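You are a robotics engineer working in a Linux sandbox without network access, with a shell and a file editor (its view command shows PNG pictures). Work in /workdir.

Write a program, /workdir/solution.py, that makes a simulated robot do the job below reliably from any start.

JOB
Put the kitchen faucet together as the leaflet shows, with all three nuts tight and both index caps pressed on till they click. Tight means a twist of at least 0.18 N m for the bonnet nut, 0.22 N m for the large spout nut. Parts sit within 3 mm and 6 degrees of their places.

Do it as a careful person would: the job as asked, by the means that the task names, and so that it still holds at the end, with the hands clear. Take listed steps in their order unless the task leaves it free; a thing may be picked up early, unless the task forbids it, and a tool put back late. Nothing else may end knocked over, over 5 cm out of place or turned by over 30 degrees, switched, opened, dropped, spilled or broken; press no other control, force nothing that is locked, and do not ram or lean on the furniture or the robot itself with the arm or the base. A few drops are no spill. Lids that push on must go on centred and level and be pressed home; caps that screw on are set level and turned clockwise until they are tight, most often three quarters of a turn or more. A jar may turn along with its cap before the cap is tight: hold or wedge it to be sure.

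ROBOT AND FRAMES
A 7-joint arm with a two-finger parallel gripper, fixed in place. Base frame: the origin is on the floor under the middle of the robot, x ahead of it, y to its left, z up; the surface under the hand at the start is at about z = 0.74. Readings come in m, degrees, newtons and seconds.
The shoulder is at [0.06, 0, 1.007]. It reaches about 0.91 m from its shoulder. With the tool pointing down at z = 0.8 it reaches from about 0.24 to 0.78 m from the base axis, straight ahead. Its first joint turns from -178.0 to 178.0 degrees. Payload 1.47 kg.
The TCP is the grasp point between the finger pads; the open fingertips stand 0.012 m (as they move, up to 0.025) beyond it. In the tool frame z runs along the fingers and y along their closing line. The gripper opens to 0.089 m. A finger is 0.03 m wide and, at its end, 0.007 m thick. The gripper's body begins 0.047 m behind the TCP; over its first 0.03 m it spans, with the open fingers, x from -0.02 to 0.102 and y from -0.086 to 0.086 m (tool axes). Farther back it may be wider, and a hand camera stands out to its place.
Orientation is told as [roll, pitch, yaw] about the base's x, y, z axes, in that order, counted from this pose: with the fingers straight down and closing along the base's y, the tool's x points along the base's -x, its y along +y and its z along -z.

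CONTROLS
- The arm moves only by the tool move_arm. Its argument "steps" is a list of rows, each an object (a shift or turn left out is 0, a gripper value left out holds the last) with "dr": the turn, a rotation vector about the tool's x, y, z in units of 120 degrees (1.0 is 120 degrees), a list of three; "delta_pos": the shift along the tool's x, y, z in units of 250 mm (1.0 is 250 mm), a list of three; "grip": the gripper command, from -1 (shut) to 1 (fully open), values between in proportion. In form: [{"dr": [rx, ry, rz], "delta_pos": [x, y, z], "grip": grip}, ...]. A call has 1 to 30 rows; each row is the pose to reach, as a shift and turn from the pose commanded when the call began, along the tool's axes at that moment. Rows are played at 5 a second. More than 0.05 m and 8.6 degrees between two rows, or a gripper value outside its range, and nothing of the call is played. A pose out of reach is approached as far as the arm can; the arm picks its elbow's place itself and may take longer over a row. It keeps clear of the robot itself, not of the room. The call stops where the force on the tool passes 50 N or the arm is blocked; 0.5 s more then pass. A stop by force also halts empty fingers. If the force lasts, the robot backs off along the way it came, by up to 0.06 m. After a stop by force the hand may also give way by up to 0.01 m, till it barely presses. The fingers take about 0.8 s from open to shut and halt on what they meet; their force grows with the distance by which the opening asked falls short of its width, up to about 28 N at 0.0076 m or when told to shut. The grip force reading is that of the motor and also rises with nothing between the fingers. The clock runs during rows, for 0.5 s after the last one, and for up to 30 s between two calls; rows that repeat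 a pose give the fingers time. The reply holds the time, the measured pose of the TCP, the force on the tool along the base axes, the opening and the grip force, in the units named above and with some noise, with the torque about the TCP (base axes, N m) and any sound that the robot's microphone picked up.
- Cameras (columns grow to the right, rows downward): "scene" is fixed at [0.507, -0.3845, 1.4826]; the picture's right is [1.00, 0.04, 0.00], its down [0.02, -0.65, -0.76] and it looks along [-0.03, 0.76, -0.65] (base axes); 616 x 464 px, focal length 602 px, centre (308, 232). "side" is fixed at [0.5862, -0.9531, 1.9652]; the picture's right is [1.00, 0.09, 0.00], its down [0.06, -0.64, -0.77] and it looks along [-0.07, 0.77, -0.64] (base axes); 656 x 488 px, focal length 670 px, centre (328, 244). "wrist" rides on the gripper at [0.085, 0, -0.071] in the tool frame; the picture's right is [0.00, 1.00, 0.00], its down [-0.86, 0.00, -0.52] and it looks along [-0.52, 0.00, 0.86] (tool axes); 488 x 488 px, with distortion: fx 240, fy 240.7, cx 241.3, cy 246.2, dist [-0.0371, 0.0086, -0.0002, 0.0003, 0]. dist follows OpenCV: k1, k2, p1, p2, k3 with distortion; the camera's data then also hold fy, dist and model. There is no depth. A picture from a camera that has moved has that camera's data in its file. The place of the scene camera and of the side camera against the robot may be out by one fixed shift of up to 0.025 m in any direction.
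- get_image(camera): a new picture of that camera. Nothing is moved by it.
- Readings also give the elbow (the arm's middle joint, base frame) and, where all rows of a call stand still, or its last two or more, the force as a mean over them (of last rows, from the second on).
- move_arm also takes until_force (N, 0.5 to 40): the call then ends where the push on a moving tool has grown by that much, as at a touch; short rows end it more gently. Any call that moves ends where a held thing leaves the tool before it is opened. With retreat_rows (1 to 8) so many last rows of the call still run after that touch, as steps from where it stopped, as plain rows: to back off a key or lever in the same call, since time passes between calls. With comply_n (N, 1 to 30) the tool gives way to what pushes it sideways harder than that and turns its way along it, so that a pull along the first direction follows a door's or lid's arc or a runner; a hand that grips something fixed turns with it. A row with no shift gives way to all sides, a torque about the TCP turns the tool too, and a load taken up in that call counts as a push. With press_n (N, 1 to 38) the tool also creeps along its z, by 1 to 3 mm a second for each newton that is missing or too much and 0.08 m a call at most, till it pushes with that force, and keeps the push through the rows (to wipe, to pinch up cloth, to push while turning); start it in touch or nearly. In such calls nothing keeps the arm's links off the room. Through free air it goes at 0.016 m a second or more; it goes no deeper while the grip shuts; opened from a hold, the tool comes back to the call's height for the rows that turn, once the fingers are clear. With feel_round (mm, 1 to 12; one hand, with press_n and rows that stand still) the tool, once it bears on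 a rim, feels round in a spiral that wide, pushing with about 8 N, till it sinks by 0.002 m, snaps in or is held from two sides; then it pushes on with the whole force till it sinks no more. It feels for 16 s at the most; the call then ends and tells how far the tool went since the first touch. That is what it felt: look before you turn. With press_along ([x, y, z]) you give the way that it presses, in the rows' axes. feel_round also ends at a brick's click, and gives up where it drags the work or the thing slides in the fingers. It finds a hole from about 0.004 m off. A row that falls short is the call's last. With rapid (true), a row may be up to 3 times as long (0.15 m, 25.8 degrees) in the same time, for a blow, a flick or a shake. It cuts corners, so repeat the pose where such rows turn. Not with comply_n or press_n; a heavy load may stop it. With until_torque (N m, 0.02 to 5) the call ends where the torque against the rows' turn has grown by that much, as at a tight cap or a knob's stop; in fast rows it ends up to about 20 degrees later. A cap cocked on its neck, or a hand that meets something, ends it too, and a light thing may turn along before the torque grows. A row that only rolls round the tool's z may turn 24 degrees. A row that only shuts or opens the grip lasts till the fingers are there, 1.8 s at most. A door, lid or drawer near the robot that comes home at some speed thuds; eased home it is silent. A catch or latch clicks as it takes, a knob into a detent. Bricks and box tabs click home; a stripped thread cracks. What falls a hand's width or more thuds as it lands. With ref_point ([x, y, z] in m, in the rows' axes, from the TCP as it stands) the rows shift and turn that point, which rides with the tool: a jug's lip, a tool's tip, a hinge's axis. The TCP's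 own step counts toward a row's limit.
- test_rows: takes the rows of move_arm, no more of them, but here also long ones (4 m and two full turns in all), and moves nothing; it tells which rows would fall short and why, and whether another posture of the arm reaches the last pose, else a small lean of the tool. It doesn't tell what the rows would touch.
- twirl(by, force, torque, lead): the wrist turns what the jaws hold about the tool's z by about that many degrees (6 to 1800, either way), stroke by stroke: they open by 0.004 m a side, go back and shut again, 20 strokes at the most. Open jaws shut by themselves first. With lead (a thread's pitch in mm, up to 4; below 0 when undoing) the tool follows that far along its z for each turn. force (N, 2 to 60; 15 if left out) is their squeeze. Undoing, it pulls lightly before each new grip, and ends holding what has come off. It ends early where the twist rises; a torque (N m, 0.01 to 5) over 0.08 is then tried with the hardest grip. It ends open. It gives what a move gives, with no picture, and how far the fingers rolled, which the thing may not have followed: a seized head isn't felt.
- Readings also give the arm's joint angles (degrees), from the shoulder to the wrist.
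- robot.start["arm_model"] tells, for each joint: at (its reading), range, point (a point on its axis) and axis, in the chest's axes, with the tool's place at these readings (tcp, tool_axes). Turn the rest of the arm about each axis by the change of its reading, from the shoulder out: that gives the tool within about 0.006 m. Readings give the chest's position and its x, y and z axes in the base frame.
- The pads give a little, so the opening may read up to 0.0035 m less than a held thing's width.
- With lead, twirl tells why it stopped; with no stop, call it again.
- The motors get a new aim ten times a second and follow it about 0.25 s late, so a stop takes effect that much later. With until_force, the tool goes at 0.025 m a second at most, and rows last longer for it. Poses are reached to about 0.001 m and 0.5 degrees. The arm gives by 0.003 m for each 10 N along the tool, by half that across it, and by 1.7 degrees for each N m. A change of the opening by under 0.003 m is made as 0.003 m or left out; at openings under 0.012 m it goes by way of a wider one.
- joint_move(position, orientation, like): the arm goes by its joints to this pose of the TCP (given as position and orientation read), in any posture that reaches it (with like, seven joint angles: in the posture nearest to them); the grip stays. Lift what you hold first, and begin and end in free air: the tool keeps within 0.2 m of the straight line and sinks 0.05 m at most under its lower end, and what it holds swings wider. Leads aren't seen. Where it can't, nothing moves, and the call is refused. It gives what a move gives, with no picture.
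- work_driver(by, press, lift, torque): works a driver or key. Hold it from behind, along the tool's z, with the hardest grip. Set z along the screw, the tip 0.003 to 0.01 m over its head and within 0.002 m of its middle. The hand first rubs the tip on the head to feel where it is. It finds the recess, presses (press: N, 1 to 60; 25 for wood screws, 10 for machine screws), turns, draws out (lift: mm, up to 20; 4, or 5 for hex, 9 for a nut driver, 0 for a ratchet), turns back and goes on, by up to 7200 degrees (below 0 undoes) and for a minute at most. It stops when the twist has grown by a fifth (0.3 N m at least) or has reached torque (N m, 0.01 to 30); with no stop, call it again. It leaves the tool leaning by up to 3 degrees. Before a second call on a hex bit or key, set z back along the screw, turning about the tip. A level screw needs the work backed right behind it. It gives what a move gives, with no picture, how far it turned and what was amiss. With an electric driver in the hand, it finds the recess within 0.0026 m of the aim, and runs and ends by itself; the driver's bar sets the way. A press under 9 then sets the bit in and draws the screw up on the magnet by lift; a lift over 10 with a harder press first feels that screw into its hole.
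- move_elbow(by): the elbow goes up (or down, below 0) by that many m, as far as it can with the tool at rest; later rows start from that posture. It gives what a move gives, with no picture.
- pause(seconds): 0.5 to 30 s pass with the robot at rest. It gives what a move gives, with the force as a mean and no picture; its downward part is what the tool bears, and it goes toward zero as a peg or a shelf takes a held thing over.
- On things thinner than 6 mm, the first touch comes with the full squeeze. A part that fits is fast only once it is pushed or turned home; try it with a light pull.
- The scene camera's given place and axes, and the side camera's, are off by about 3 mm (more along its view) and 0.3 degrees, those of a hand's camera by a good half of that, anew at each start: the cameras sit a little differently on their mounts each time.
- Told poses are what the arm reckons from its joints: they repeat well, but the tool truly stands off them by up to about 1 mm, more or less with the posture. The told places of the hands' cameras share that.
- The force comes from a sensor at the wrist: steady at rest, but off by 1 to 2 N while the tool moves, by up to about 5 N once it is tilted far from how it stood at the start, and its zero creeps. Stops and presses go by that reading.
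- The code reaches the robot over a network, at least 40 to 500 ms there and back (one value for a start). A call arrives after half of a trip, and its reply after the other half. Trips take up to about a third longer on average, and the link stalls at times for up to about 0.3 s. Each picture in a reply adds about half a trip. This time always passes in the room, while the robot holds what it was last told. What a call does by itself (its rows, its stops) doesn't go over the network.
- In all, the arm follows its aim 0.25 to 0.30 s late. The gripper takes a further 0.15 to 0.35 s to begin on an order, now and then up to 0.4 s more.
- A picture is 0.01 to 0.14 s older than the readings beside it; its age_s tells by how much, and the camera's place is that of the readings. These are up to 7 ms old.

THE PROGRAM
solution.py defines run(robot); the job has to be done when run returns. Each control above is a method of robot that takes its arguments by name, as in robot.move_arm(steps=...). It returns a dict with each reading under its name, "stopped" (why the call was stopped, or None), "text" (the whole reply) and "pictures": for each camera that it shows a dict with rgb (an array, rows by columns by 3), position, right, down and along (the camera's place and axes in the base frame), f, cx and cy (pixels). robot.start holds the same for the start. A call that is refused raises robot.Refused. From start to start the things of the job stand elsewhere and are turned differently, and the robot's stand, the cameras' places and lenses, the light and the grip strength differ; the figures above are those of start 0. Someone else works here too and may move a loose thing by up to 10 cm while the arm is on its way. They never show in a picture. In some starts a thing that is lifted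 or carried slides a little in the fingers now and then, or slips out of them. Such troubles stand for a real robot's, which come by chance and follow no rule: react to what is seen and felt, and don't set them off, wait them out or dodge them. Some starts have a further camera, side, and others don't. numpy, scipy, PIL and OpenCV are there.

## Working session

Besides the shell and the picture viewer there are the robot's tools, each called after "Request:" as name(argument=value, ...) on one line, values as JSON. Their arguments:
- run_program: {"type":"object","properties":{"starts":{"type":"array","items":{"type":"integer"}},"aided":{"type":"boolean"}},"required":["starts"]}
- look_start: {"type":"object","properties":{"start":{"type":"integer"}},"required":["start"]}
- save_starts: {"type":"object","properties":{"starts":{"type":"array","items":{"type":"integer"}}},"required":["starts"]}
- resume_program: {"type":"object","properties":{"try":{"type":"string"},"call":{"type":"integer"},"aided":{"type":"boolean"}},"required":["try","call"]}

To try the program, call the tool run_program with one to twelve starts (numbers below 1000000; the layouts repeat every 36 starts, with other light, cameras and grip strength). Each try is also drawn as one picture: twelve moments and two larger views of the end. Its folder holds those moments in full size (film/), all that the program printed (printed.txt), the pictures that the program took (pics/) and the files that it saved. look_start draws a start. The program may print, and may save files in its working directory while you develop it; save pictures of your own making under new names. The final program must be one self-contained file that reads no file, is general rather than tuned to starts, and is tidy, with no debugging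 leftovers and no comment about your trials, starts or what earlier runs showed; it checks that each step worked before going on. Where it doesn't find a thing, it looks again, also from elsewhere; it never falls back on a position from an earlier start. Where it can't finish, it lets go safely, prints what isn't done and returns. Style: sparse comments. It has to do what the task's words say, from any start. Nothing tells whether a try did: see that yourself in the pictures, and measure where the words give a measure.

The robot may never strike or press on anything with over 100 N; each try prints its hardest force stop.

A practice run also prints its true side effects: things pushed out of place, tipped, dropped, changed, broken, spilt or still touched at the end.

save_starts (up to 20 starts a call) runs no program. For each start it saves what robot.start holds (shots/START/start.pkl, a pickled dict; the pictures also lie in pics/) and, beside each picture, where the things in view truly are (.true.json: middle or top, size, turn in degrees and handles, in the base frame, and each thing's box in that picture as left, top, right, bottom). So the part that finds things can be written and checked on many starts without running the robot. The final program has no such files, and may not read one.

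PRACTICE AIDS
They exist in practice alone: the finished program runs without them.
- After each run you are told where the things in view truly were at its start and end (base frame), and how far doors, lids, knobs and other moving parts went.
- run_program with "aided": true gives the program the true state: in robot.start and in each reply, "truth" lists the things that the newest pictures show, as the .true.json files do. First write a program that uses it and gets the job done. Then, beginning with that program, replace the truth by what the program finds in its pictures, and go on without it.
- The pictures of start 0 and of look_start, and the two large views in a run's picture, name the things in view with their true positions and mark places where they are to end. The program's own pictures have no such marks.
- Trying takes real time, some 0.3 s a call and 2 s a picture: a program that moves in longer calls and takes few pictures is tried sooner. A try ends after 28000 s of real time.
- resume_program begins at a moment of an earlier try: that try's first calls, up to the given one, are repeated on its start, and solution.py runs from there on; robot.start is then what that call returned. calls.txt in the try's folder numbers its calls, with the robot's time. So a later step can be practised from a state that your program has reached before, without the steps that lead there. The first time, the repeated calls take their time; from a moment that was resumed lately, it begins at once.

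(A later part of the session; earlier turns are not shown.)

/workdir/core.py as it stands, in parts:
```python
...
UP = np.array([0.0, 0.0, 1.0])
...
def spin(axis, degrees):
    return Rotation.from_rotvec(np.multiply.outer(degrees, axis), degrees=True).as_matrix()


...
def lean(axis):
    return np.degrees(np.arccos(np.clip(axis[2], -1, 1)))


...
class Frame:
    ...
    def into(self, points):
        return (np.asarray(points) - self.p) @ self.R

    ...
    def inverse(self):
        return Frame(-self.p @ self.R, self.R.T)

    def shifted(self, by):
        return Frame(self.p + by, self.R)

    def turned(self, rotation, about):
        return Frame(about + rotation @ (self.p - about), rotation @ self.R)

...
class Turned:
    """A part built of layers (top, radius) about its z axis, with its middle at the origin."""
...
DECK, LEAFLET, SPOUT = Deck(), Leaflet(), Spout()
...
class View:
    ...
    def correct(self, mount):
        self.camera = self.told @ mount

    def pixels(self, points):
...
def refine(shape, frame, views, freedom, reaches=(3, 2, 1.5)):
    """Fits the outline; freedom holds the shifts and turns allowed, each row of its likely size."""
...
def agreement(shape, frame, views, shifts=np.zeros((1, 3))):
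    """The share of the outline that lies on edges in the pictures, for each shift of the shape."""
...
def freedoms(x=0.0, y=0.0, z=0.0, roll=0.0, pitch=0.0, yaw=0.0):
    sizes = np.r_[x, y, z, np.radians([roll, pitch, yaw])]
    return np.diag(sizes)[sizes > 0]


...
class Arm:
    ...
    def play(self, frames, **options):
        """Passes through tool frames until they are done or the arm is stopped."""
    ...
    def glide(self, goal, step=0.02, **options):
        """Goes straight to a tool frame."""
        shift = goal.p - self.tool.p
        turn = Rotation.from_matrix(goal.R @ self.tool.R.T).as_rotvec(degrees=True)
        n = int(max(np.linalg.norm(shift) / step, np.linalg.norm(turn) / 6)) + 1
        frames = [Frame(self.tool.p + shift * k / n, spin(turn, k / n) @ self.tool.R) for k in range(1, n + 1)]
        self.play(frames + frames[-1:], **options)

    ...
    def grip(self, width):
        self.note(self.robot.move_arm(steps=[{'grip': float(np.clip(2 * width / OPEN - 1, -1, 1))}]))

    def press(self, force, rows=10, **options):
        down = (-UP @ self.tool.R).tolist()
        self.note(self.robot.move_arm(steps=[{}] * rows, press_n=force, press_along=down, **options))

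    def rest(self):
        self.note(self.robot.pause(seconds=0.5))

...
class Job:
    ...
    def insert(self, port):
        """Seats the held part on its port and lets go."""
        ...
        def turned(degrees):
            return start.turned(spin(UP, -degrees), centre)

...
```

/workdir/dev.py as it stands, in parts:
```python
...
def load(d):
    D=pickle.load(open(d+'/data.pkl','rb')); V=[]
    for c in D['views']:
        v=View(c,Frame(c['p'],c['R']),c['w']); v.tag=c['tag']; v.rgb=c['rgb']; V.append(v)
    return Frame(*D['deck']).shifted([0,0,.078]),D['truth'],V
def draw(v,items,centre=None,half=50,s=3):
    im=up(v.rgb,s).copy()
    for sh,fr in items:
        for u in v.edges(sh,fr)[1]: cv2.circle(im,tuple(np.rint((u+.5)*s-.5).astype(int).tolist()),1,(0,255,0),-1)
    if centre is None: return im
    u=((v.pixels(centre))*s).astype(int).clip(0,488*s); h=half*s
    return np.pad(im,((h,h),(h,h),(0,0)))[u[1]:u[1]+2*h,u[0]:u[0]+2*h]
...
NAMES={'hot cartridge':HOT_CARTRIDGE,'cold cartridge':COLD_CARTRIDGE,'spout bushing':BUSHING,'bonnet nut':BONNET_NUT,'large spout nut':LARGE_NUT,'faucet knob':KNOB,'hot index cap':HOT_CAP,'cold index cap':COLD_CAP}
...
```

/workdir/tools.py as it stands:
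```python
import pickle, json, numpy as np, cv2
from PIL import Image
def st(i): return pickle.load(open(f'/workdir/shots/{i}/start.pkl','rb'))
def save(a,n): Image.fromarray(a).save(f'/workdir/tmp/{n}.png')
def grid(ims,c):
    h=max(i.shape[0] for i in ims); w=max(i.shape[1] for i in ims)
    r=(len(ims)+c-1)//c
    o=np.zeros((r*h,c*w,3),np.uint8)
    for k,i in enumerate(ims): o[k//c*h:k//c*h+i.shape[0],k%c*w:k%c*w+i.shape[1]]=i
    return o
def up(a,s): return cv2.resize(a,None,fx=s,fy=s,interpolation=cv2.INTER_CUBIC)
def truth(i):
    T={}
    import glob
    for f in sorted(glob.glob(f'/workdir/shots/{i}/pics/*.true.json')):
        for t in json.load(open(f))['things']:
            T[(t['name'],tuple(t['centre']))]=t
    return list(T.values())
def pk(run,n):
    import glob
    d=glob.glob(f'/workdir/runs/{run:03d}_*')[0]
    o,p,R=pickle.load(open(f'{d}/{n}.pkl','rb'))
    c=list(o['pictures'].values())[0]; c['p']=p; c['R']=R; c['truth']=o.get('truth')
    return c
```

```bash
cd /workdir && cat >> dev.py <<'E'
def shots(d):
    V=[]
    for c in pickle.load(open(d+'/shots.pkl','rb')):
        v=View(c['pic'],Frame(c['p'],c['R']),c['w']); v.correct(Frame(*c['mount'])); v.rgb=c['pic']['rgb']; v.c=c; v.tag=c['tag']; v.n=c['n']; v.tool=Frame(c['p'],c['R']); V.append(v)
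    return V
def label(im,t):
    im=im.copy(); cv2.putText(im,t,(3,14),0,.45,(0,0,0),3); cv2.putText(im,t,(3,14),0,.45,(255,255,0),1); return im
E
python - <<'E'
from dev import *
V=shots('runs/015_start2')
for v in V:
    if 640<v.n<690: print(v.n,v.tag,[(t['centre']) for t in v.c['truth'] if 'knob' in t['name']])
S=[v for v in V if v.n in(658,)]+[v for v in V if 662<v.n<690 ][2:7]
save(tile([label(v.rgb,str(v.n)) for v in S],3),'a')
E
sed -n '140,152p' runs/015_start2/log.txt | cut -c1-200
```

```text
642 assemble/insert/look_at_load [[0.54, 0.401, 0.894], [0.587, 0.155, 0.752]]
658 assemble/pick [[0.539, 0.401, 0.845], [0.587, 0.155, 0.752]]
665 recover/survey [[0.539, 0.401, 0.845], [0.594, 0.205, 0.752]]
667 recover/survey [[0.539, 0.401, 0.845], [0.594, 0.205, 0.752]]
669 recover/survey [[0.539, 0.401, 0.845], [0.594, 0.205, 0.752]]
671 recover/survey [[0.539, 0.401, 0.845], [0.594, 0.205, 0.752]]
673 recover/survey [[0.539, 0.401, 0.845], [0.594, 0.205, 0.752]]
675 recover/survey [[0.539, 0.401, 0.845], [0.594, 0.205, 0.752]]
677 recover/survey [[0.539, 0.401, 0.845], [0.594, 0.205, 0.752]]
680 assemble/pick [[0.539, 0.401, 0.845], [0.594, 0.205, 0.752]]
685 assemble/pick [[0.539, 0.401, 0.845], [0.594, 0.205, 0.752]]
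    > press_home bushing #114 t215
115 move_arm 1 {} t216.3 [0.6134 0.3288 0.8628] [   0.    -0.2 -149.6] F [-0.3  0.1  0. ] T [-0.01 -0.04  0.01] w 0.0192 None []
116 move_arm 1 {} t217.4 [0.612  0.3282 0.8764] [   0.    -0.2 -150.1] F [-0.2  0.1 -0.1] T [-0.02 -0.02  0.01] w 0.0192 None []
117 move_arm 2 {} t218.7 [0.6125 0.3295 0.8605] [   0.1   -0.1 -150.1] F [-0.4  0.2  0.1] T [-0.02 -0.06  0.01] w 0.0192 None []
118 move_arm 2 {'until_force': 3} t220.2 [0.6119 0.3297 0.8531] [   0.1    0.1 -149.9] F [-0.4  0.   0.7] T [-0.02 -0.02  0.01] w 0.0192 stopped in row 2: the force on the tool changed by as much as w
119 move_arm 12 {'press_n': 16} t223.4 [0.6124 0.3302 0.8531] [   0.1    0.4 -149.8] F [-5.9 -2.9 15.9] T [-0.14  0.24  0.01] w 0.0192 None []
120 move_arm 3 {} t224.8 [0.6127 0.3285 0.8702] [   0.    -0.4 -150.3] F [ 0.1 -0.1  0.4] T [0.03 0.01 0.  ] w 0.0192 None []
  > assemble bonnet nut hot #120 t225
    > pick bonnet nut hot #120 t225
    ! pick the bonnet nut cannot be gripped where it lies
  ! assemble the bonnet nut cannot be gripped where it lies
  > recover #120 t225
121 move_arm 3 {} t226.3 [0.6117 0.3285 0.9245] [  -0.1   -0.5 -150.3] F [-0.9  0.2  0.4] T [-0.03 -0.14  0.01] w 0.0192 None []
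```

View /workdir/tmp/a.png

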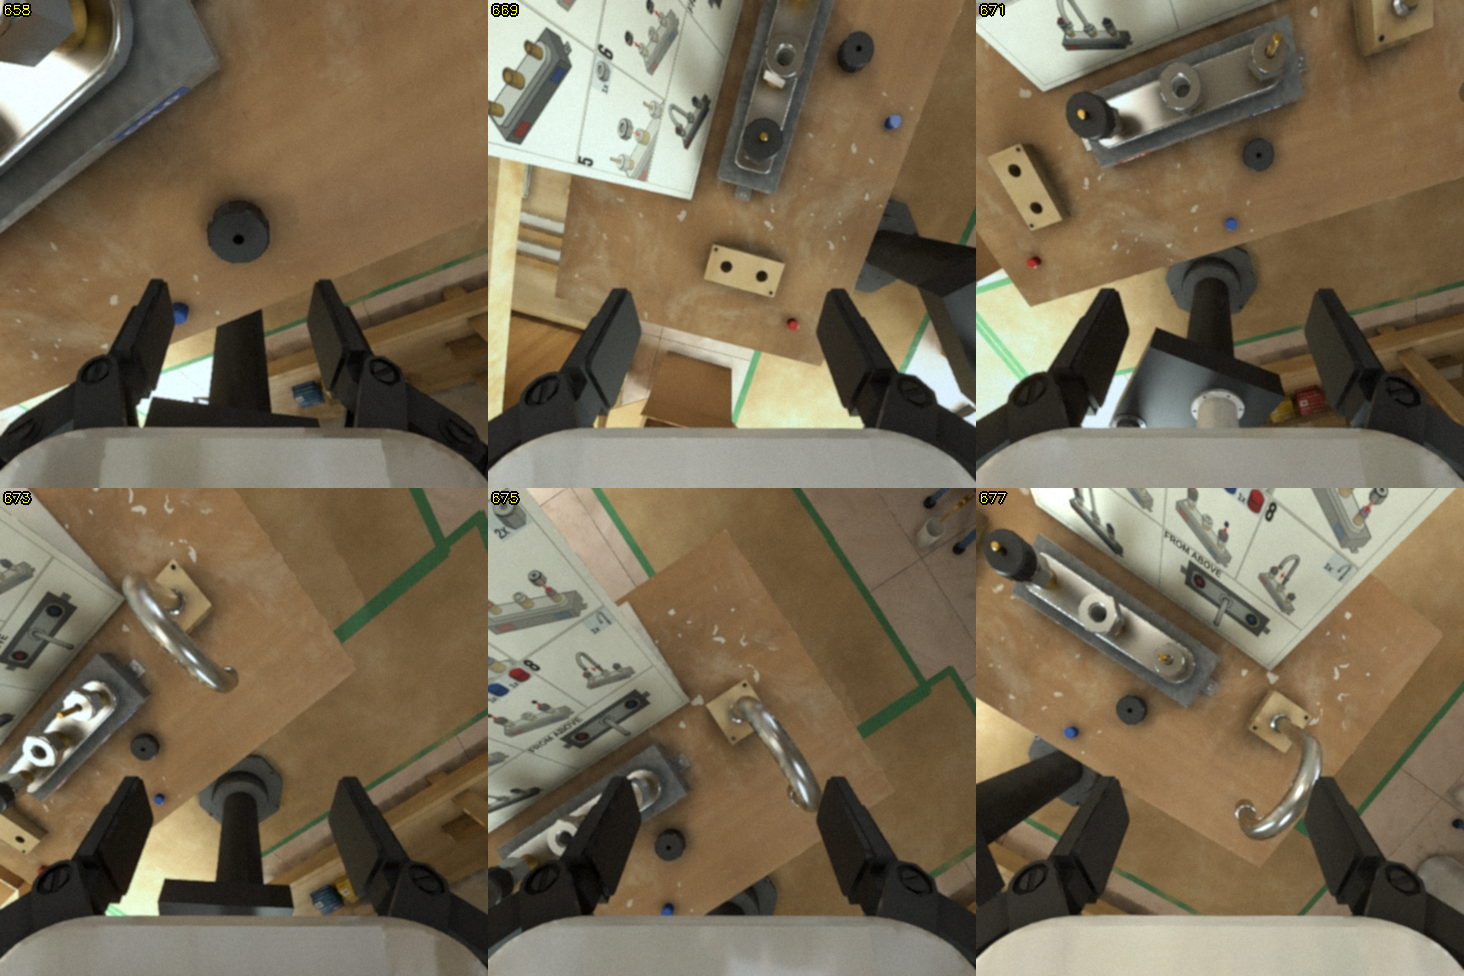

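```bash
cd /workdir && cat > t10.py <<'E'
from dev import *
SH={s.name:s for s in list(NAMES.values())+[SPOUT]}; TN={v:k for k,v in NAMES.items()}
ims=[]
for d in sorted(sum([glob.glob(a) for a in sys.argv[1:]],[])):
    for v in shots(d):
        if 'look_at_load' not in v.tag or v.c['held']=='spout': continue
        sh=SH[v.c['held']]; ih=Frame(*v.c['in_hand']); fr=v.tool@ih
        T=min([t for t in v.c['truth'] if t['name']==TN[sh]],key=lambda t:np.linalg.norm(t['centre']-fr.p),default=None)
        slide=np.array([[0.003,0,0,0,0,0],[0,0,0.003,0,0,0],[0,0,0,0,0.08,0]]); fd=np.c_[slide[:,:3]@v.tool.R.T,slide[:,3:]@v.tool.R.T]
        ft=refine(sh,fr,[v],fd,(5,3,2))
        print(d[-8:],v.n,sh.name.ljust(15),'true',T and ((v.tool.into(T['centre'])-ih.p)*1e3).round(1),T and T['tilt'],'fit',((v.tool.into(ft.p)-ih.p)*1e3).round(1),round(lean(fr.axis),1),round(lean(ft.axis),1),agreement(sh,fr,[v]).round(2),agreement(sh,ft,[v]).round(2))
        ims.append(label(draw(v,[(sh,ft)],fr.p,70,2),'%d'%v.n))
save(tile(ims[:30],5),'a')
E
python t10.py 'runs/015*'
cat > solution.py <<'E'
import sys; sys.path.insert(0,'/workdir')
from core import *
def run(robot):
    arm=Arm(robot); c=np.array([0.4690,0.4003,0.818])
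    for k in range(40):
        arm.play([arm.tool.turned(spin(UP,-1.5),c)]*2); T=[]
        for _ in range(5): arm.rest(); T.append(arm.torque[2])
        print(k,round(arm.tool.yaw,1),round(np.mean(T),2),round(max(T),2),arm.width,arm.sounds,end=' | ')
        if arm.sounds: break
    arm.grip(.06)
E
```

```text
5_start0 41 hot cartridge   true [ 1.3 -0.1  1.6] 0 fit [-0.  -0.   0.9] 0.1 0.5 [0.45] [0.49]
5_start0 67 cold cartridge  true [ 1.1 -0.1  0.6] 0 fit [ 1.3  0.  -0.7] 0.1 0.1 [0.31] [0.3]
5_start0 92 bushing         true [1.  0.1 1.5] 0 fit [-1.3  0.   1.9] 0.2 0.7 [0.52] [0.59]
5_start0 116 bonnet nut      true [0.4 0.1 1. ] 1 fit [-0.7 -0.   0. ] 0.4 0.1 [0.52] [0.55]
5_start0 288 bonnet nut      true [-0.8  0.4  1.3] 0 fit [-0.5  0.  -0.4] 0.3 1.4 [0.28] [0.32]
5_start0 495 large nut       true [-0.1 -0.3  0.9] 0 fit [ 2.1  0.  -1.9] 0.0 1.8 [0.44] [0.45]
5_start0 652 knob            true [ 1.7 -0.1  0.5] 0 fit [-4.4 -0.   3.8] 0.3 2.9 [0.38] [0.56]
5_start0 677 knob            true [1.8 0.8 1.1] 0 fit [-4.   0.   3.6] 0.3 2.8 [0.33] [0.5]
5_start0 702 hot cap         true [1.  0.8 1.6] 0 fit [-1.4 -0.   2.4] 0.4 0.9 [0.37] [0.48]
5_start0 728 cold cap        true [ 1.7 -0.1  1.6] 0 fit [-0.1 -0.   2. ] 0.4 1.2 [0.19] [0.51]
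5_start2 56 hot cartridge   true [-0.6 -0.1 -1.2] 1 fit [-0.7  0.   0.4] 0.5 0.8 [0.66] [0.65]
5_start2 82 cold cartridge  true [-0.7 -0.4 -0.6] 0 fit [ 0.3 -0.   0.1] 0.2 0.8 [0.42] [0.41]
5_start2 110 bushing         true [-1.3  0.8 -0.2] 0 fit [ 0.1 -0.  -0.6] 0.3 0.6 [0.52] [0.51]
5_start2 149 bonnet nut      true [-0.9  0.3 -0.5] 0 fit [ 0.8  0.  -1.4] 0.3 0.3 [0.6] [0.65]
5_start2 310 bonnet nut      true [-1.2  0.3 -1.8] 0 fit [-0.2  0.  -1. ] 0.2 1.8 [0.37] [0.58]
5_start2 493 large nut       true [-1.5  0.  -0.5] 0 fit [ 0.4  0.  -1.8] 0.2 1.5 [0.35] [0.52]
5_start2 642 knob            true [-0.2 -0.2 -0.6] 0 fit [-2.2  0.   1.5] 0.2 2.0 [0.48] [0.52]
5_start2 690 knob            true [-0.4  0.7 -0.6] 0 fit [-4.7  0.   2.9] 0.1 2.0 [0.36] [0.47]
5_start2 716 hot cap         true [-0.4  1.4 -0.8] 0 fit [-0.1 -0.   0.3] 0.3 0.5 [0.37] [0.4]
5_start2 743 cold cap        true [-1.3  0.7 -0.1] 1 fit [-1.4  0.   1.2] 0.6 1.6 [0.53] [0.57]
```

Request:
resume_program(try="015_start0", call=240, aided=true)

```text
start 0: the program ran to its end; ended at 702 s after 241 calls; force stops 0; side effects: none; picture: runs/016_start0/film.png
truly, at the start (base frame, m): hot cartridge middle [0.434, 0.635, 0.777], turned -82.0 degrees; faucet knob middle [0.247, 0.4, 0.752], turned -109.0 degrees; cold cartridge middle [0.389, 0.391, 0.777], turned -98.0 degrees; faucet knob middle [0.546, 0.166, 0.752], turned 4.0 degrees; spout bushing middle [0.484, 0.208, 0.756], turned 122.0 degrees; gooseneck spout middle [0.71, 0.101, 0.852], turned -45.0 degrees; bonnet nut middle [0.417, 0.547, 0.752], turned -176.0 degrees; hot index cap middle [0.306, 0.603, 0.747], turned 79.0 degrees; bonnet nut middle [0.464, 0.14, 0.752], turned -40.0 degrees; cold index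 cap middle [0.56, 0.09, 0.747], turned -165.0 degrees; large spout nut middle [0.405, 0.283, 0.751], turned -150.0 degrees; faucet leaflet middle [0.677, 0.431, 0.873], turned -45.0 degrees
truly, at the end (base frame, m): hot cartridge middle [0.469, 0.4, 0.831], turned -103.0 degrees; faucet knob middle [0.247, 0.4, 0.752], turned -109.0 degrees; cold cartridge middle [0.613, 0.256, 0.831], turned -109.0 degrees; faucet knob middle [0.546, 0.166, 0.752], turned 4.0 degrees; spout bushing middle [0.542, 0.329, 0.812], turned 133.0 degrees; gooseneck spout middle [0.71, 0.101, 0.852], turned -45.0 degrees; bonnet nut middle [0.469, 0.401, 0.821], turned 163.0 degrees; hot index cap middle [0.306, 0.603, 0.747], turned 79.0 degrees; bonnet nut middle [0.464, 0.14, 0.752], turned -40.0 degrees; cold index cap middle [0.56, 0.09, 0.747], turned -165.0 degrees; large spout nut middle [0.405, 0.283, 0.751], turned -150.0 degrees; faucet leaflet middle [0.677, 0.431, 0.873], turned -45.0 degrees; vise jaw middle [0.796, 0.689, 0.909], slid to 0.0 (shut 0.0, open 0.033)
truly, parts that move: vise jaw slides from 0 (shut) to 33 (open) mm: 0 at the start, 0 to 0 on the way, 0 at the end; vise crank turns from 0 (shut) to 1980 (open) degrees: 0 at the start, 0 to 0 on the way, 0 at the end
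0 41.6 0.16 0.27 0.0372 [] | 1 40.2 0.13 0.36 0.0372 [] | 2 38.7 0.1 0.29 0.0372 [] | 3 37.3 0.3 0.41 0.0372 [] | 4 35.8 0.22 0.49 0.0372 [] | 5 34.3 0.27 0.5 0.0372 [] | 6 33.0 0.36 0.67 0.0372 [] | 7 31.6 0.32 0.54 0.0372 [] | 8 30.0 0.44 0.65 0.0372 [] | 9 28.6 0.41 0.69 0.0372 [] | 10 27.1 0.49 0.62 0.0372 [] | 11 25.8 0.42 0.68 0.0372 [] | 12 24.1 0.44 0.71 0.0375 [] | 13 22.9 0.58 0.76 0.0375 [] | 14 21.2 0.43 0.78 0.0375 [] | 15 19.8 0.53 0.65 0.0375 [] | 16 18.1 0.57 0.75 0.0381 [] | 17 16.8 0.55 0.79 0.0381 [] | 18 15.2 0.64 0.79 0.0381 [] | 19 13.8 0.51 0.59 0.0384 [] | 20 12.3 0.56 0.71 0.0384 [] | 21 10.8 0.52 0.68 0.0387 [] | 22 9.3 0.5 0.71 0.0393 [] | 23 7.8 0.51 0.66 0.0393 [] | 24 6.1 0.57 0.7 0.0396 [] | 25 4.9 0.52 0.61 0.0399 [] | 26 3.1 0.45 0.58 0.0405 [] | 27 1.8 0.47 0.52 0.0408 [] | 28 0.2 0.39 0.55 0.0408 [] | 29 -1.1 0.44 0.52 0.0411 [] | 30 -3.2 0.43 0.6 0.0417 [] | 31 -4.5 0.38 0.46 0.0417 [] | 32 -6.0 0.35 0.43 0.042 [] | 33 -7.5 0.39 0.52 0.042 [] | 34 -9.2 0.25 0.39 0.0423 [] | 35 -10.9 0.16 0.29 0.0423 [] | 36 -12.2 0.27 0.43 0.0423 [] | 37 -13.7 0.15 0.29 0.0423 [] | 38 -15.4 0.15 0.33 0.0429 [] | 39 -17.0 0.11 0.3 0.0429 [] |
```

View /workdir/tmp/a.png

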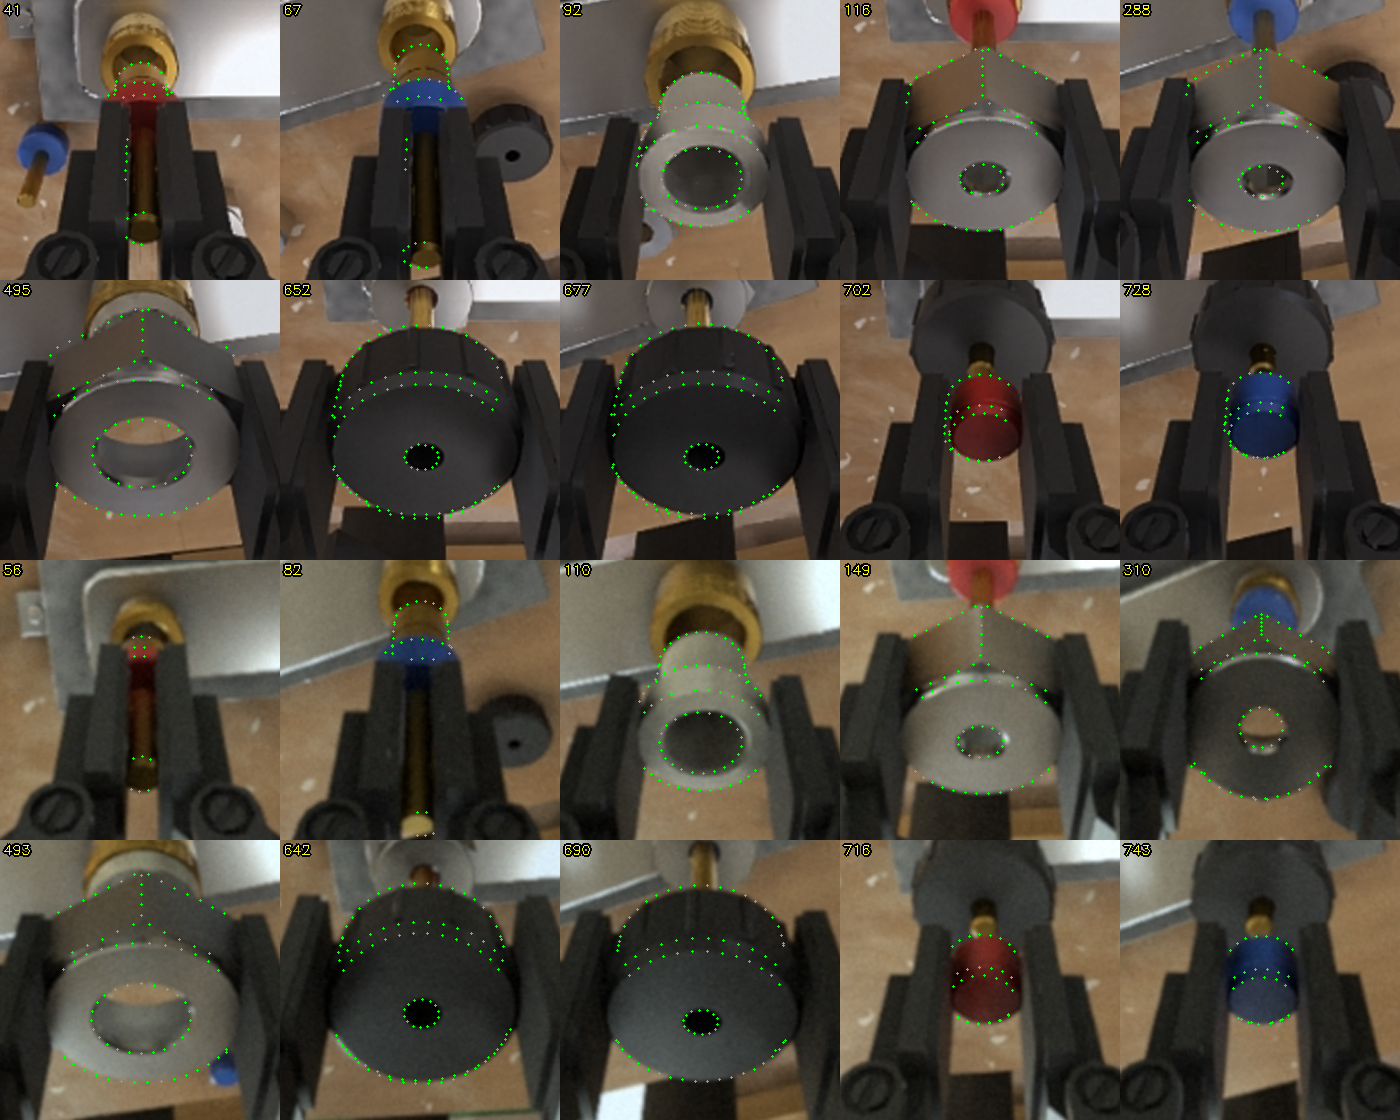

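```bash
cd /workdir && cat > t11.py <<'E'
from dev import *
D=[]
for d in ['runs/015_start0','runs/015_start2']:
    for v in shots(d):
        if 'pick' in v.tag or 'look_at' in v.tag:
            for t in v.c['truth']:
                if t['name']=='faucet knob' and np.linalg.norm(v.tool.p-t['centre'])<.1 and t['tilt']<3: D.append((v,Frame(t['centre'])))
print(len(D))
res=[]
for rb in (.021,.0215,.022,.0225,.023):
  for rt in (.0195,.020,.0205,.021,.0215,.022):
    if rt>rb: continue
    for hb in (.0215,.023):
      K=Turned('k','black',[(hb,rb),(.024,rt)],0,(.0041,.0041)); a=[]
      for v,f in D: g=refine(K,f,[v],freedoms(.003,.003)); a.append(agreement(K,g,[v])[0])
      res.append((np.mean(a).round(3),rb,rt,hb))
print(sorted(res)[::-1][:8])
ims=[up(np.clip((v.rgb/255.)**.55*255,0,255).astype('u1'),1) for v,f in D]
out=[]
for (v,f),im in zip(D,ims):
    u=v.pixels(f.p).astype(int); out.append(up(np.pad(im,((70,70),(70,70),(0,0)))[u[1]:u[1]+140,u[0]:u[0]+140],3))
save(tile(out[:9],3),'a')
E
python t11.py
cat > solution.py <<'E'
import sys; sys.path.insert(0,'/workdir')
from core import *
np.set_printoptions(suppress=True,precision=4)
def run(robot):
    arm=Arm(robot)
    def say(t):
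        T=[x for x in robot.get_image(camera='scene')['truth'] if 'goose' in x['name']]
        print(t,arm.tool.p,arm.force,arm.torque,arm.width,(arm.stopped or '')[:60],arm.sounds,[(x['centre'],x['yaw'],x['tilt']) for x in T])
    say('start'); hold=arm.tool
    deck=Frame([.5415,.3285,.818],spin(UP,-45)); sp=Frame([.7495,.1415,.778],spin(UP,-45)@spin([1,0,0],1.8))
    arm.glide(arm.tool.shifted(UP*.05),.005,comply_n=1); say('lift')
    arm.glide(arm.tool.shifted(UP*.06)); say('up')
    ih=sp.inverse()@hold; seat=Frame(deck.p+UP*.013,deck.R)@ih
    arm.glide(seat.shifted(UP*.075)); say('over')
    arm.glide(seat.shifted(UP*.038)); arm.glide(seat.shifted(UP*-.002),until_force=2.5); say('touch %.4f'%(arm.tool.p[2]-seat.p[2]))
    if arm.tool.p[2]-seat.p[2]>.002: arm.press(10,feel_round=5); say('feel %.4f'%(arm.tool.p[2]-seat.p[2]))
    for f in (10,20,30,38): arm.press(f,12,comply_n=1.5); say('press %d %.4f'%(f,arm.tool.p[2]-seat.p[2]))
    arm.press(1,8,comply_n=1); say('unload')
    arm.grip(.05); arm.rest(); say('open')
    arm.glide(arm.tool.shifted(-.075*arm.tool.axis)); say('back')
E
```

```text
20
[(np.float64(0.523), 0.0215, 0.021, 0.0215), (np.float64(0.521), 0.0215, 0.021, 0.023), (np.float64(0.514), 0.021, 0.021, 0.023), (np.float64(0.514), 0.021, 0.021, 0.0215), (np.float64(0.51), 0.022, 0.0215, 0.0215), (np.float64(0.509), 0.022, 0.0215, 0.023), (np.float64(0.509), 0.0215, 0.0215, 0.023), (np.float64(0.507), 0.0215, 0.0215, 0.0215)]
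```

Request:
resume_program(try="015_start0", call=694, aided=true)

```text
start 0: the program ran to its end; ended at 1212 s after 27 calls; force stops 1, the hardest at 50 N; side effects: none; picture: runs/017_start0/film.png
truly, at the start (base frame, m): hot cartridge middle [0.434, 0.635, 0.777], turned -82.0 degrees; faucet knob middle [0.247, 0.4, 0.752], turned -109.0 degrees; cold cartridge middle [0.389, 0.391, 0.777], turned -98.0 degrees; faucet knob middle [0.546, 0.166, 0.752], turned 4.0 degrees; spout bushing middle [0.484, 0.208, 0.756], turned 122.0 degrees; gooseneck spout middle [0.71, 0.101, 0.852], turned -45.0 degrees; bonnet nut middle [0.417, 0.547, 0.752], turned -176.0 degrees; hot index cap middle [0.306, 0.603, 0.747], turned 79.0 degrees; bonnet nut middle [0.464, 0.14, 0.752], turned -40.0 degrees; cold index cap middle [0.56, 0.09, 0.747], turned -165.0 degrees; large spout nut middle [0.405, 0.283, 0.751], turned -150.0 degrees; faucet leaflet middle [0.677, 0.431, 0.873], turned -45.0 degrees
truly, at the end (base frame, m): hot cartridge middle [0.469, 0.401, 0.831], turned -98.0 degrees; faucet knob middle [0.245, 0.399, 0.752], turned -105.0 degrees; cold cartridge middle [0.613, 0.257, 0.831], turned -110.0 degrees; faucet knob middle [0.646, 0.121, 0.762], turned -43.0 degrees; spout bushing middle [0.542, 0.329, 0.812], turned 103.0 degrees; gooseneck spout middle [0.71, 0.101, 0.852], turned -45.0 degrees; bonnet nut middle [0.469, 0.401, 0.821], turned -170.0 degrees; hot index cap middle [0.306, 0.603, 0.747], turned 79.0 degrees; bonnet nut middle [0.613, 0.257, 0.821], turned -32.0 degrees; cold index cap middle [0.56, 0.09, 0.747], turned -165.0 degrees; large spout nut middle [0.424, 0.298, 0.751], turned 42.0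 degrees; safety goggles middle [0.509, 1.004, 0.897], turned 115.0 degrees; faucet leaflet middle [0.677, 0.431, 0.873], turned -45.0 degrees
truly, parts that move: vise jaw slides from 0 (shut) to 33 (open) mm: 0 at the start, 0 to 0 on the way, 0 at the end
start [0.338  0.6313 0.8023] [0.  0.2 0.2] [-0.03 -0.01  0.  ] 0.0432  [] [([0.71, 0.101, 0.852], -45.0, 2)]
lift [0.3376 0.6313 0.8526] [0.3 0.1 0.4] [-0.02  0.04 -0.01] 0.0432  [] [([0.71, 0.101, 0.852], -45.0, 2)]
up [0.3376 0.6312 0.9128] [ 0.4  0.1 -0.2] [-0.02  0.07  0.  ] 0.0432  [] [([0.71, 0.101, 0.852], -45.0, 2)]
over [0.3061 0.6594 0.915 ] [ 0.3  0.3 -0.2] [-0.04  0.04  0.  ] 0.0432  [] [([0.71, 0.101, 0.852], -45.0, 2)]
touch 0.0580 [0.2982 0.663  0.9115] [0.  0.4 0.4] [-0.06 -0.01 -0.01] 0.0432  [] [([0.71, 0.101, 0.852], -45.0, 2)]
feel -0.0214 [0.2981 0.6627 0.8321] [ 0.2 -0.1  0.3] [ 0.01  0.03 -0.01] 0.0432  [] [([0.71, 0.101, 0.852], -45.0, 2)]
press 10 -0.0710 [0.2978 0.6629 0.7825] [0.4 0.2 0.3] [-0.02  0.07 -0.01] 0.0432  [] [([0.71, 0.101, 0.852], -45.0, 2)]
press 20 -0.0895 [0.3016 0.6628 0.764 ] [ 1.1 -1.  20.5] [-0.2   0.07  0.04] 0.0396  [] [([0.71, 0.101, 0.852], -45.0, 2)]
press 30 -0.0898 [0.302  0.6632 0.7637] [-0.6 -0.5  2.8] [-0.14  0.08 -0.04] 0.0432 stopped in row 12: the held thing left the tool; the command [] [([0.71, 0.101, 0.852], -45.0, 2)]
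press 38 -0.0904 [0.3045 0.6623 0.7631] [-0.9  0.   1.8] [-0.01  0.01 -0.01] 0.0468 stopped in row 12: the arm was blocked (hand on something ou [] [([0.71, 0.101, 0.852], -45.0, 2)]
unload [0.3046 0.6635 0.7642] [0.2 0.  0.3] [-0.02  0.07 -0.01] 0.0429  [] [([0.71, 0.101, 0.852], -45.0, 2)]
open [0.3046 0.6635 0.7642] [0.1 0.3 0.1] [-0.04  0.02 -0.01] 0.0495  [] [([0.71, 0.101, 0.852], -45.0, 2)]
back [0.3056 0.6626 0.8389] [0.4 0.4 0.3] [-0.06  0.06 -0.01] 0.0495  [] [([0.71, 0.101, 0.852], -45.0, 2)]
```

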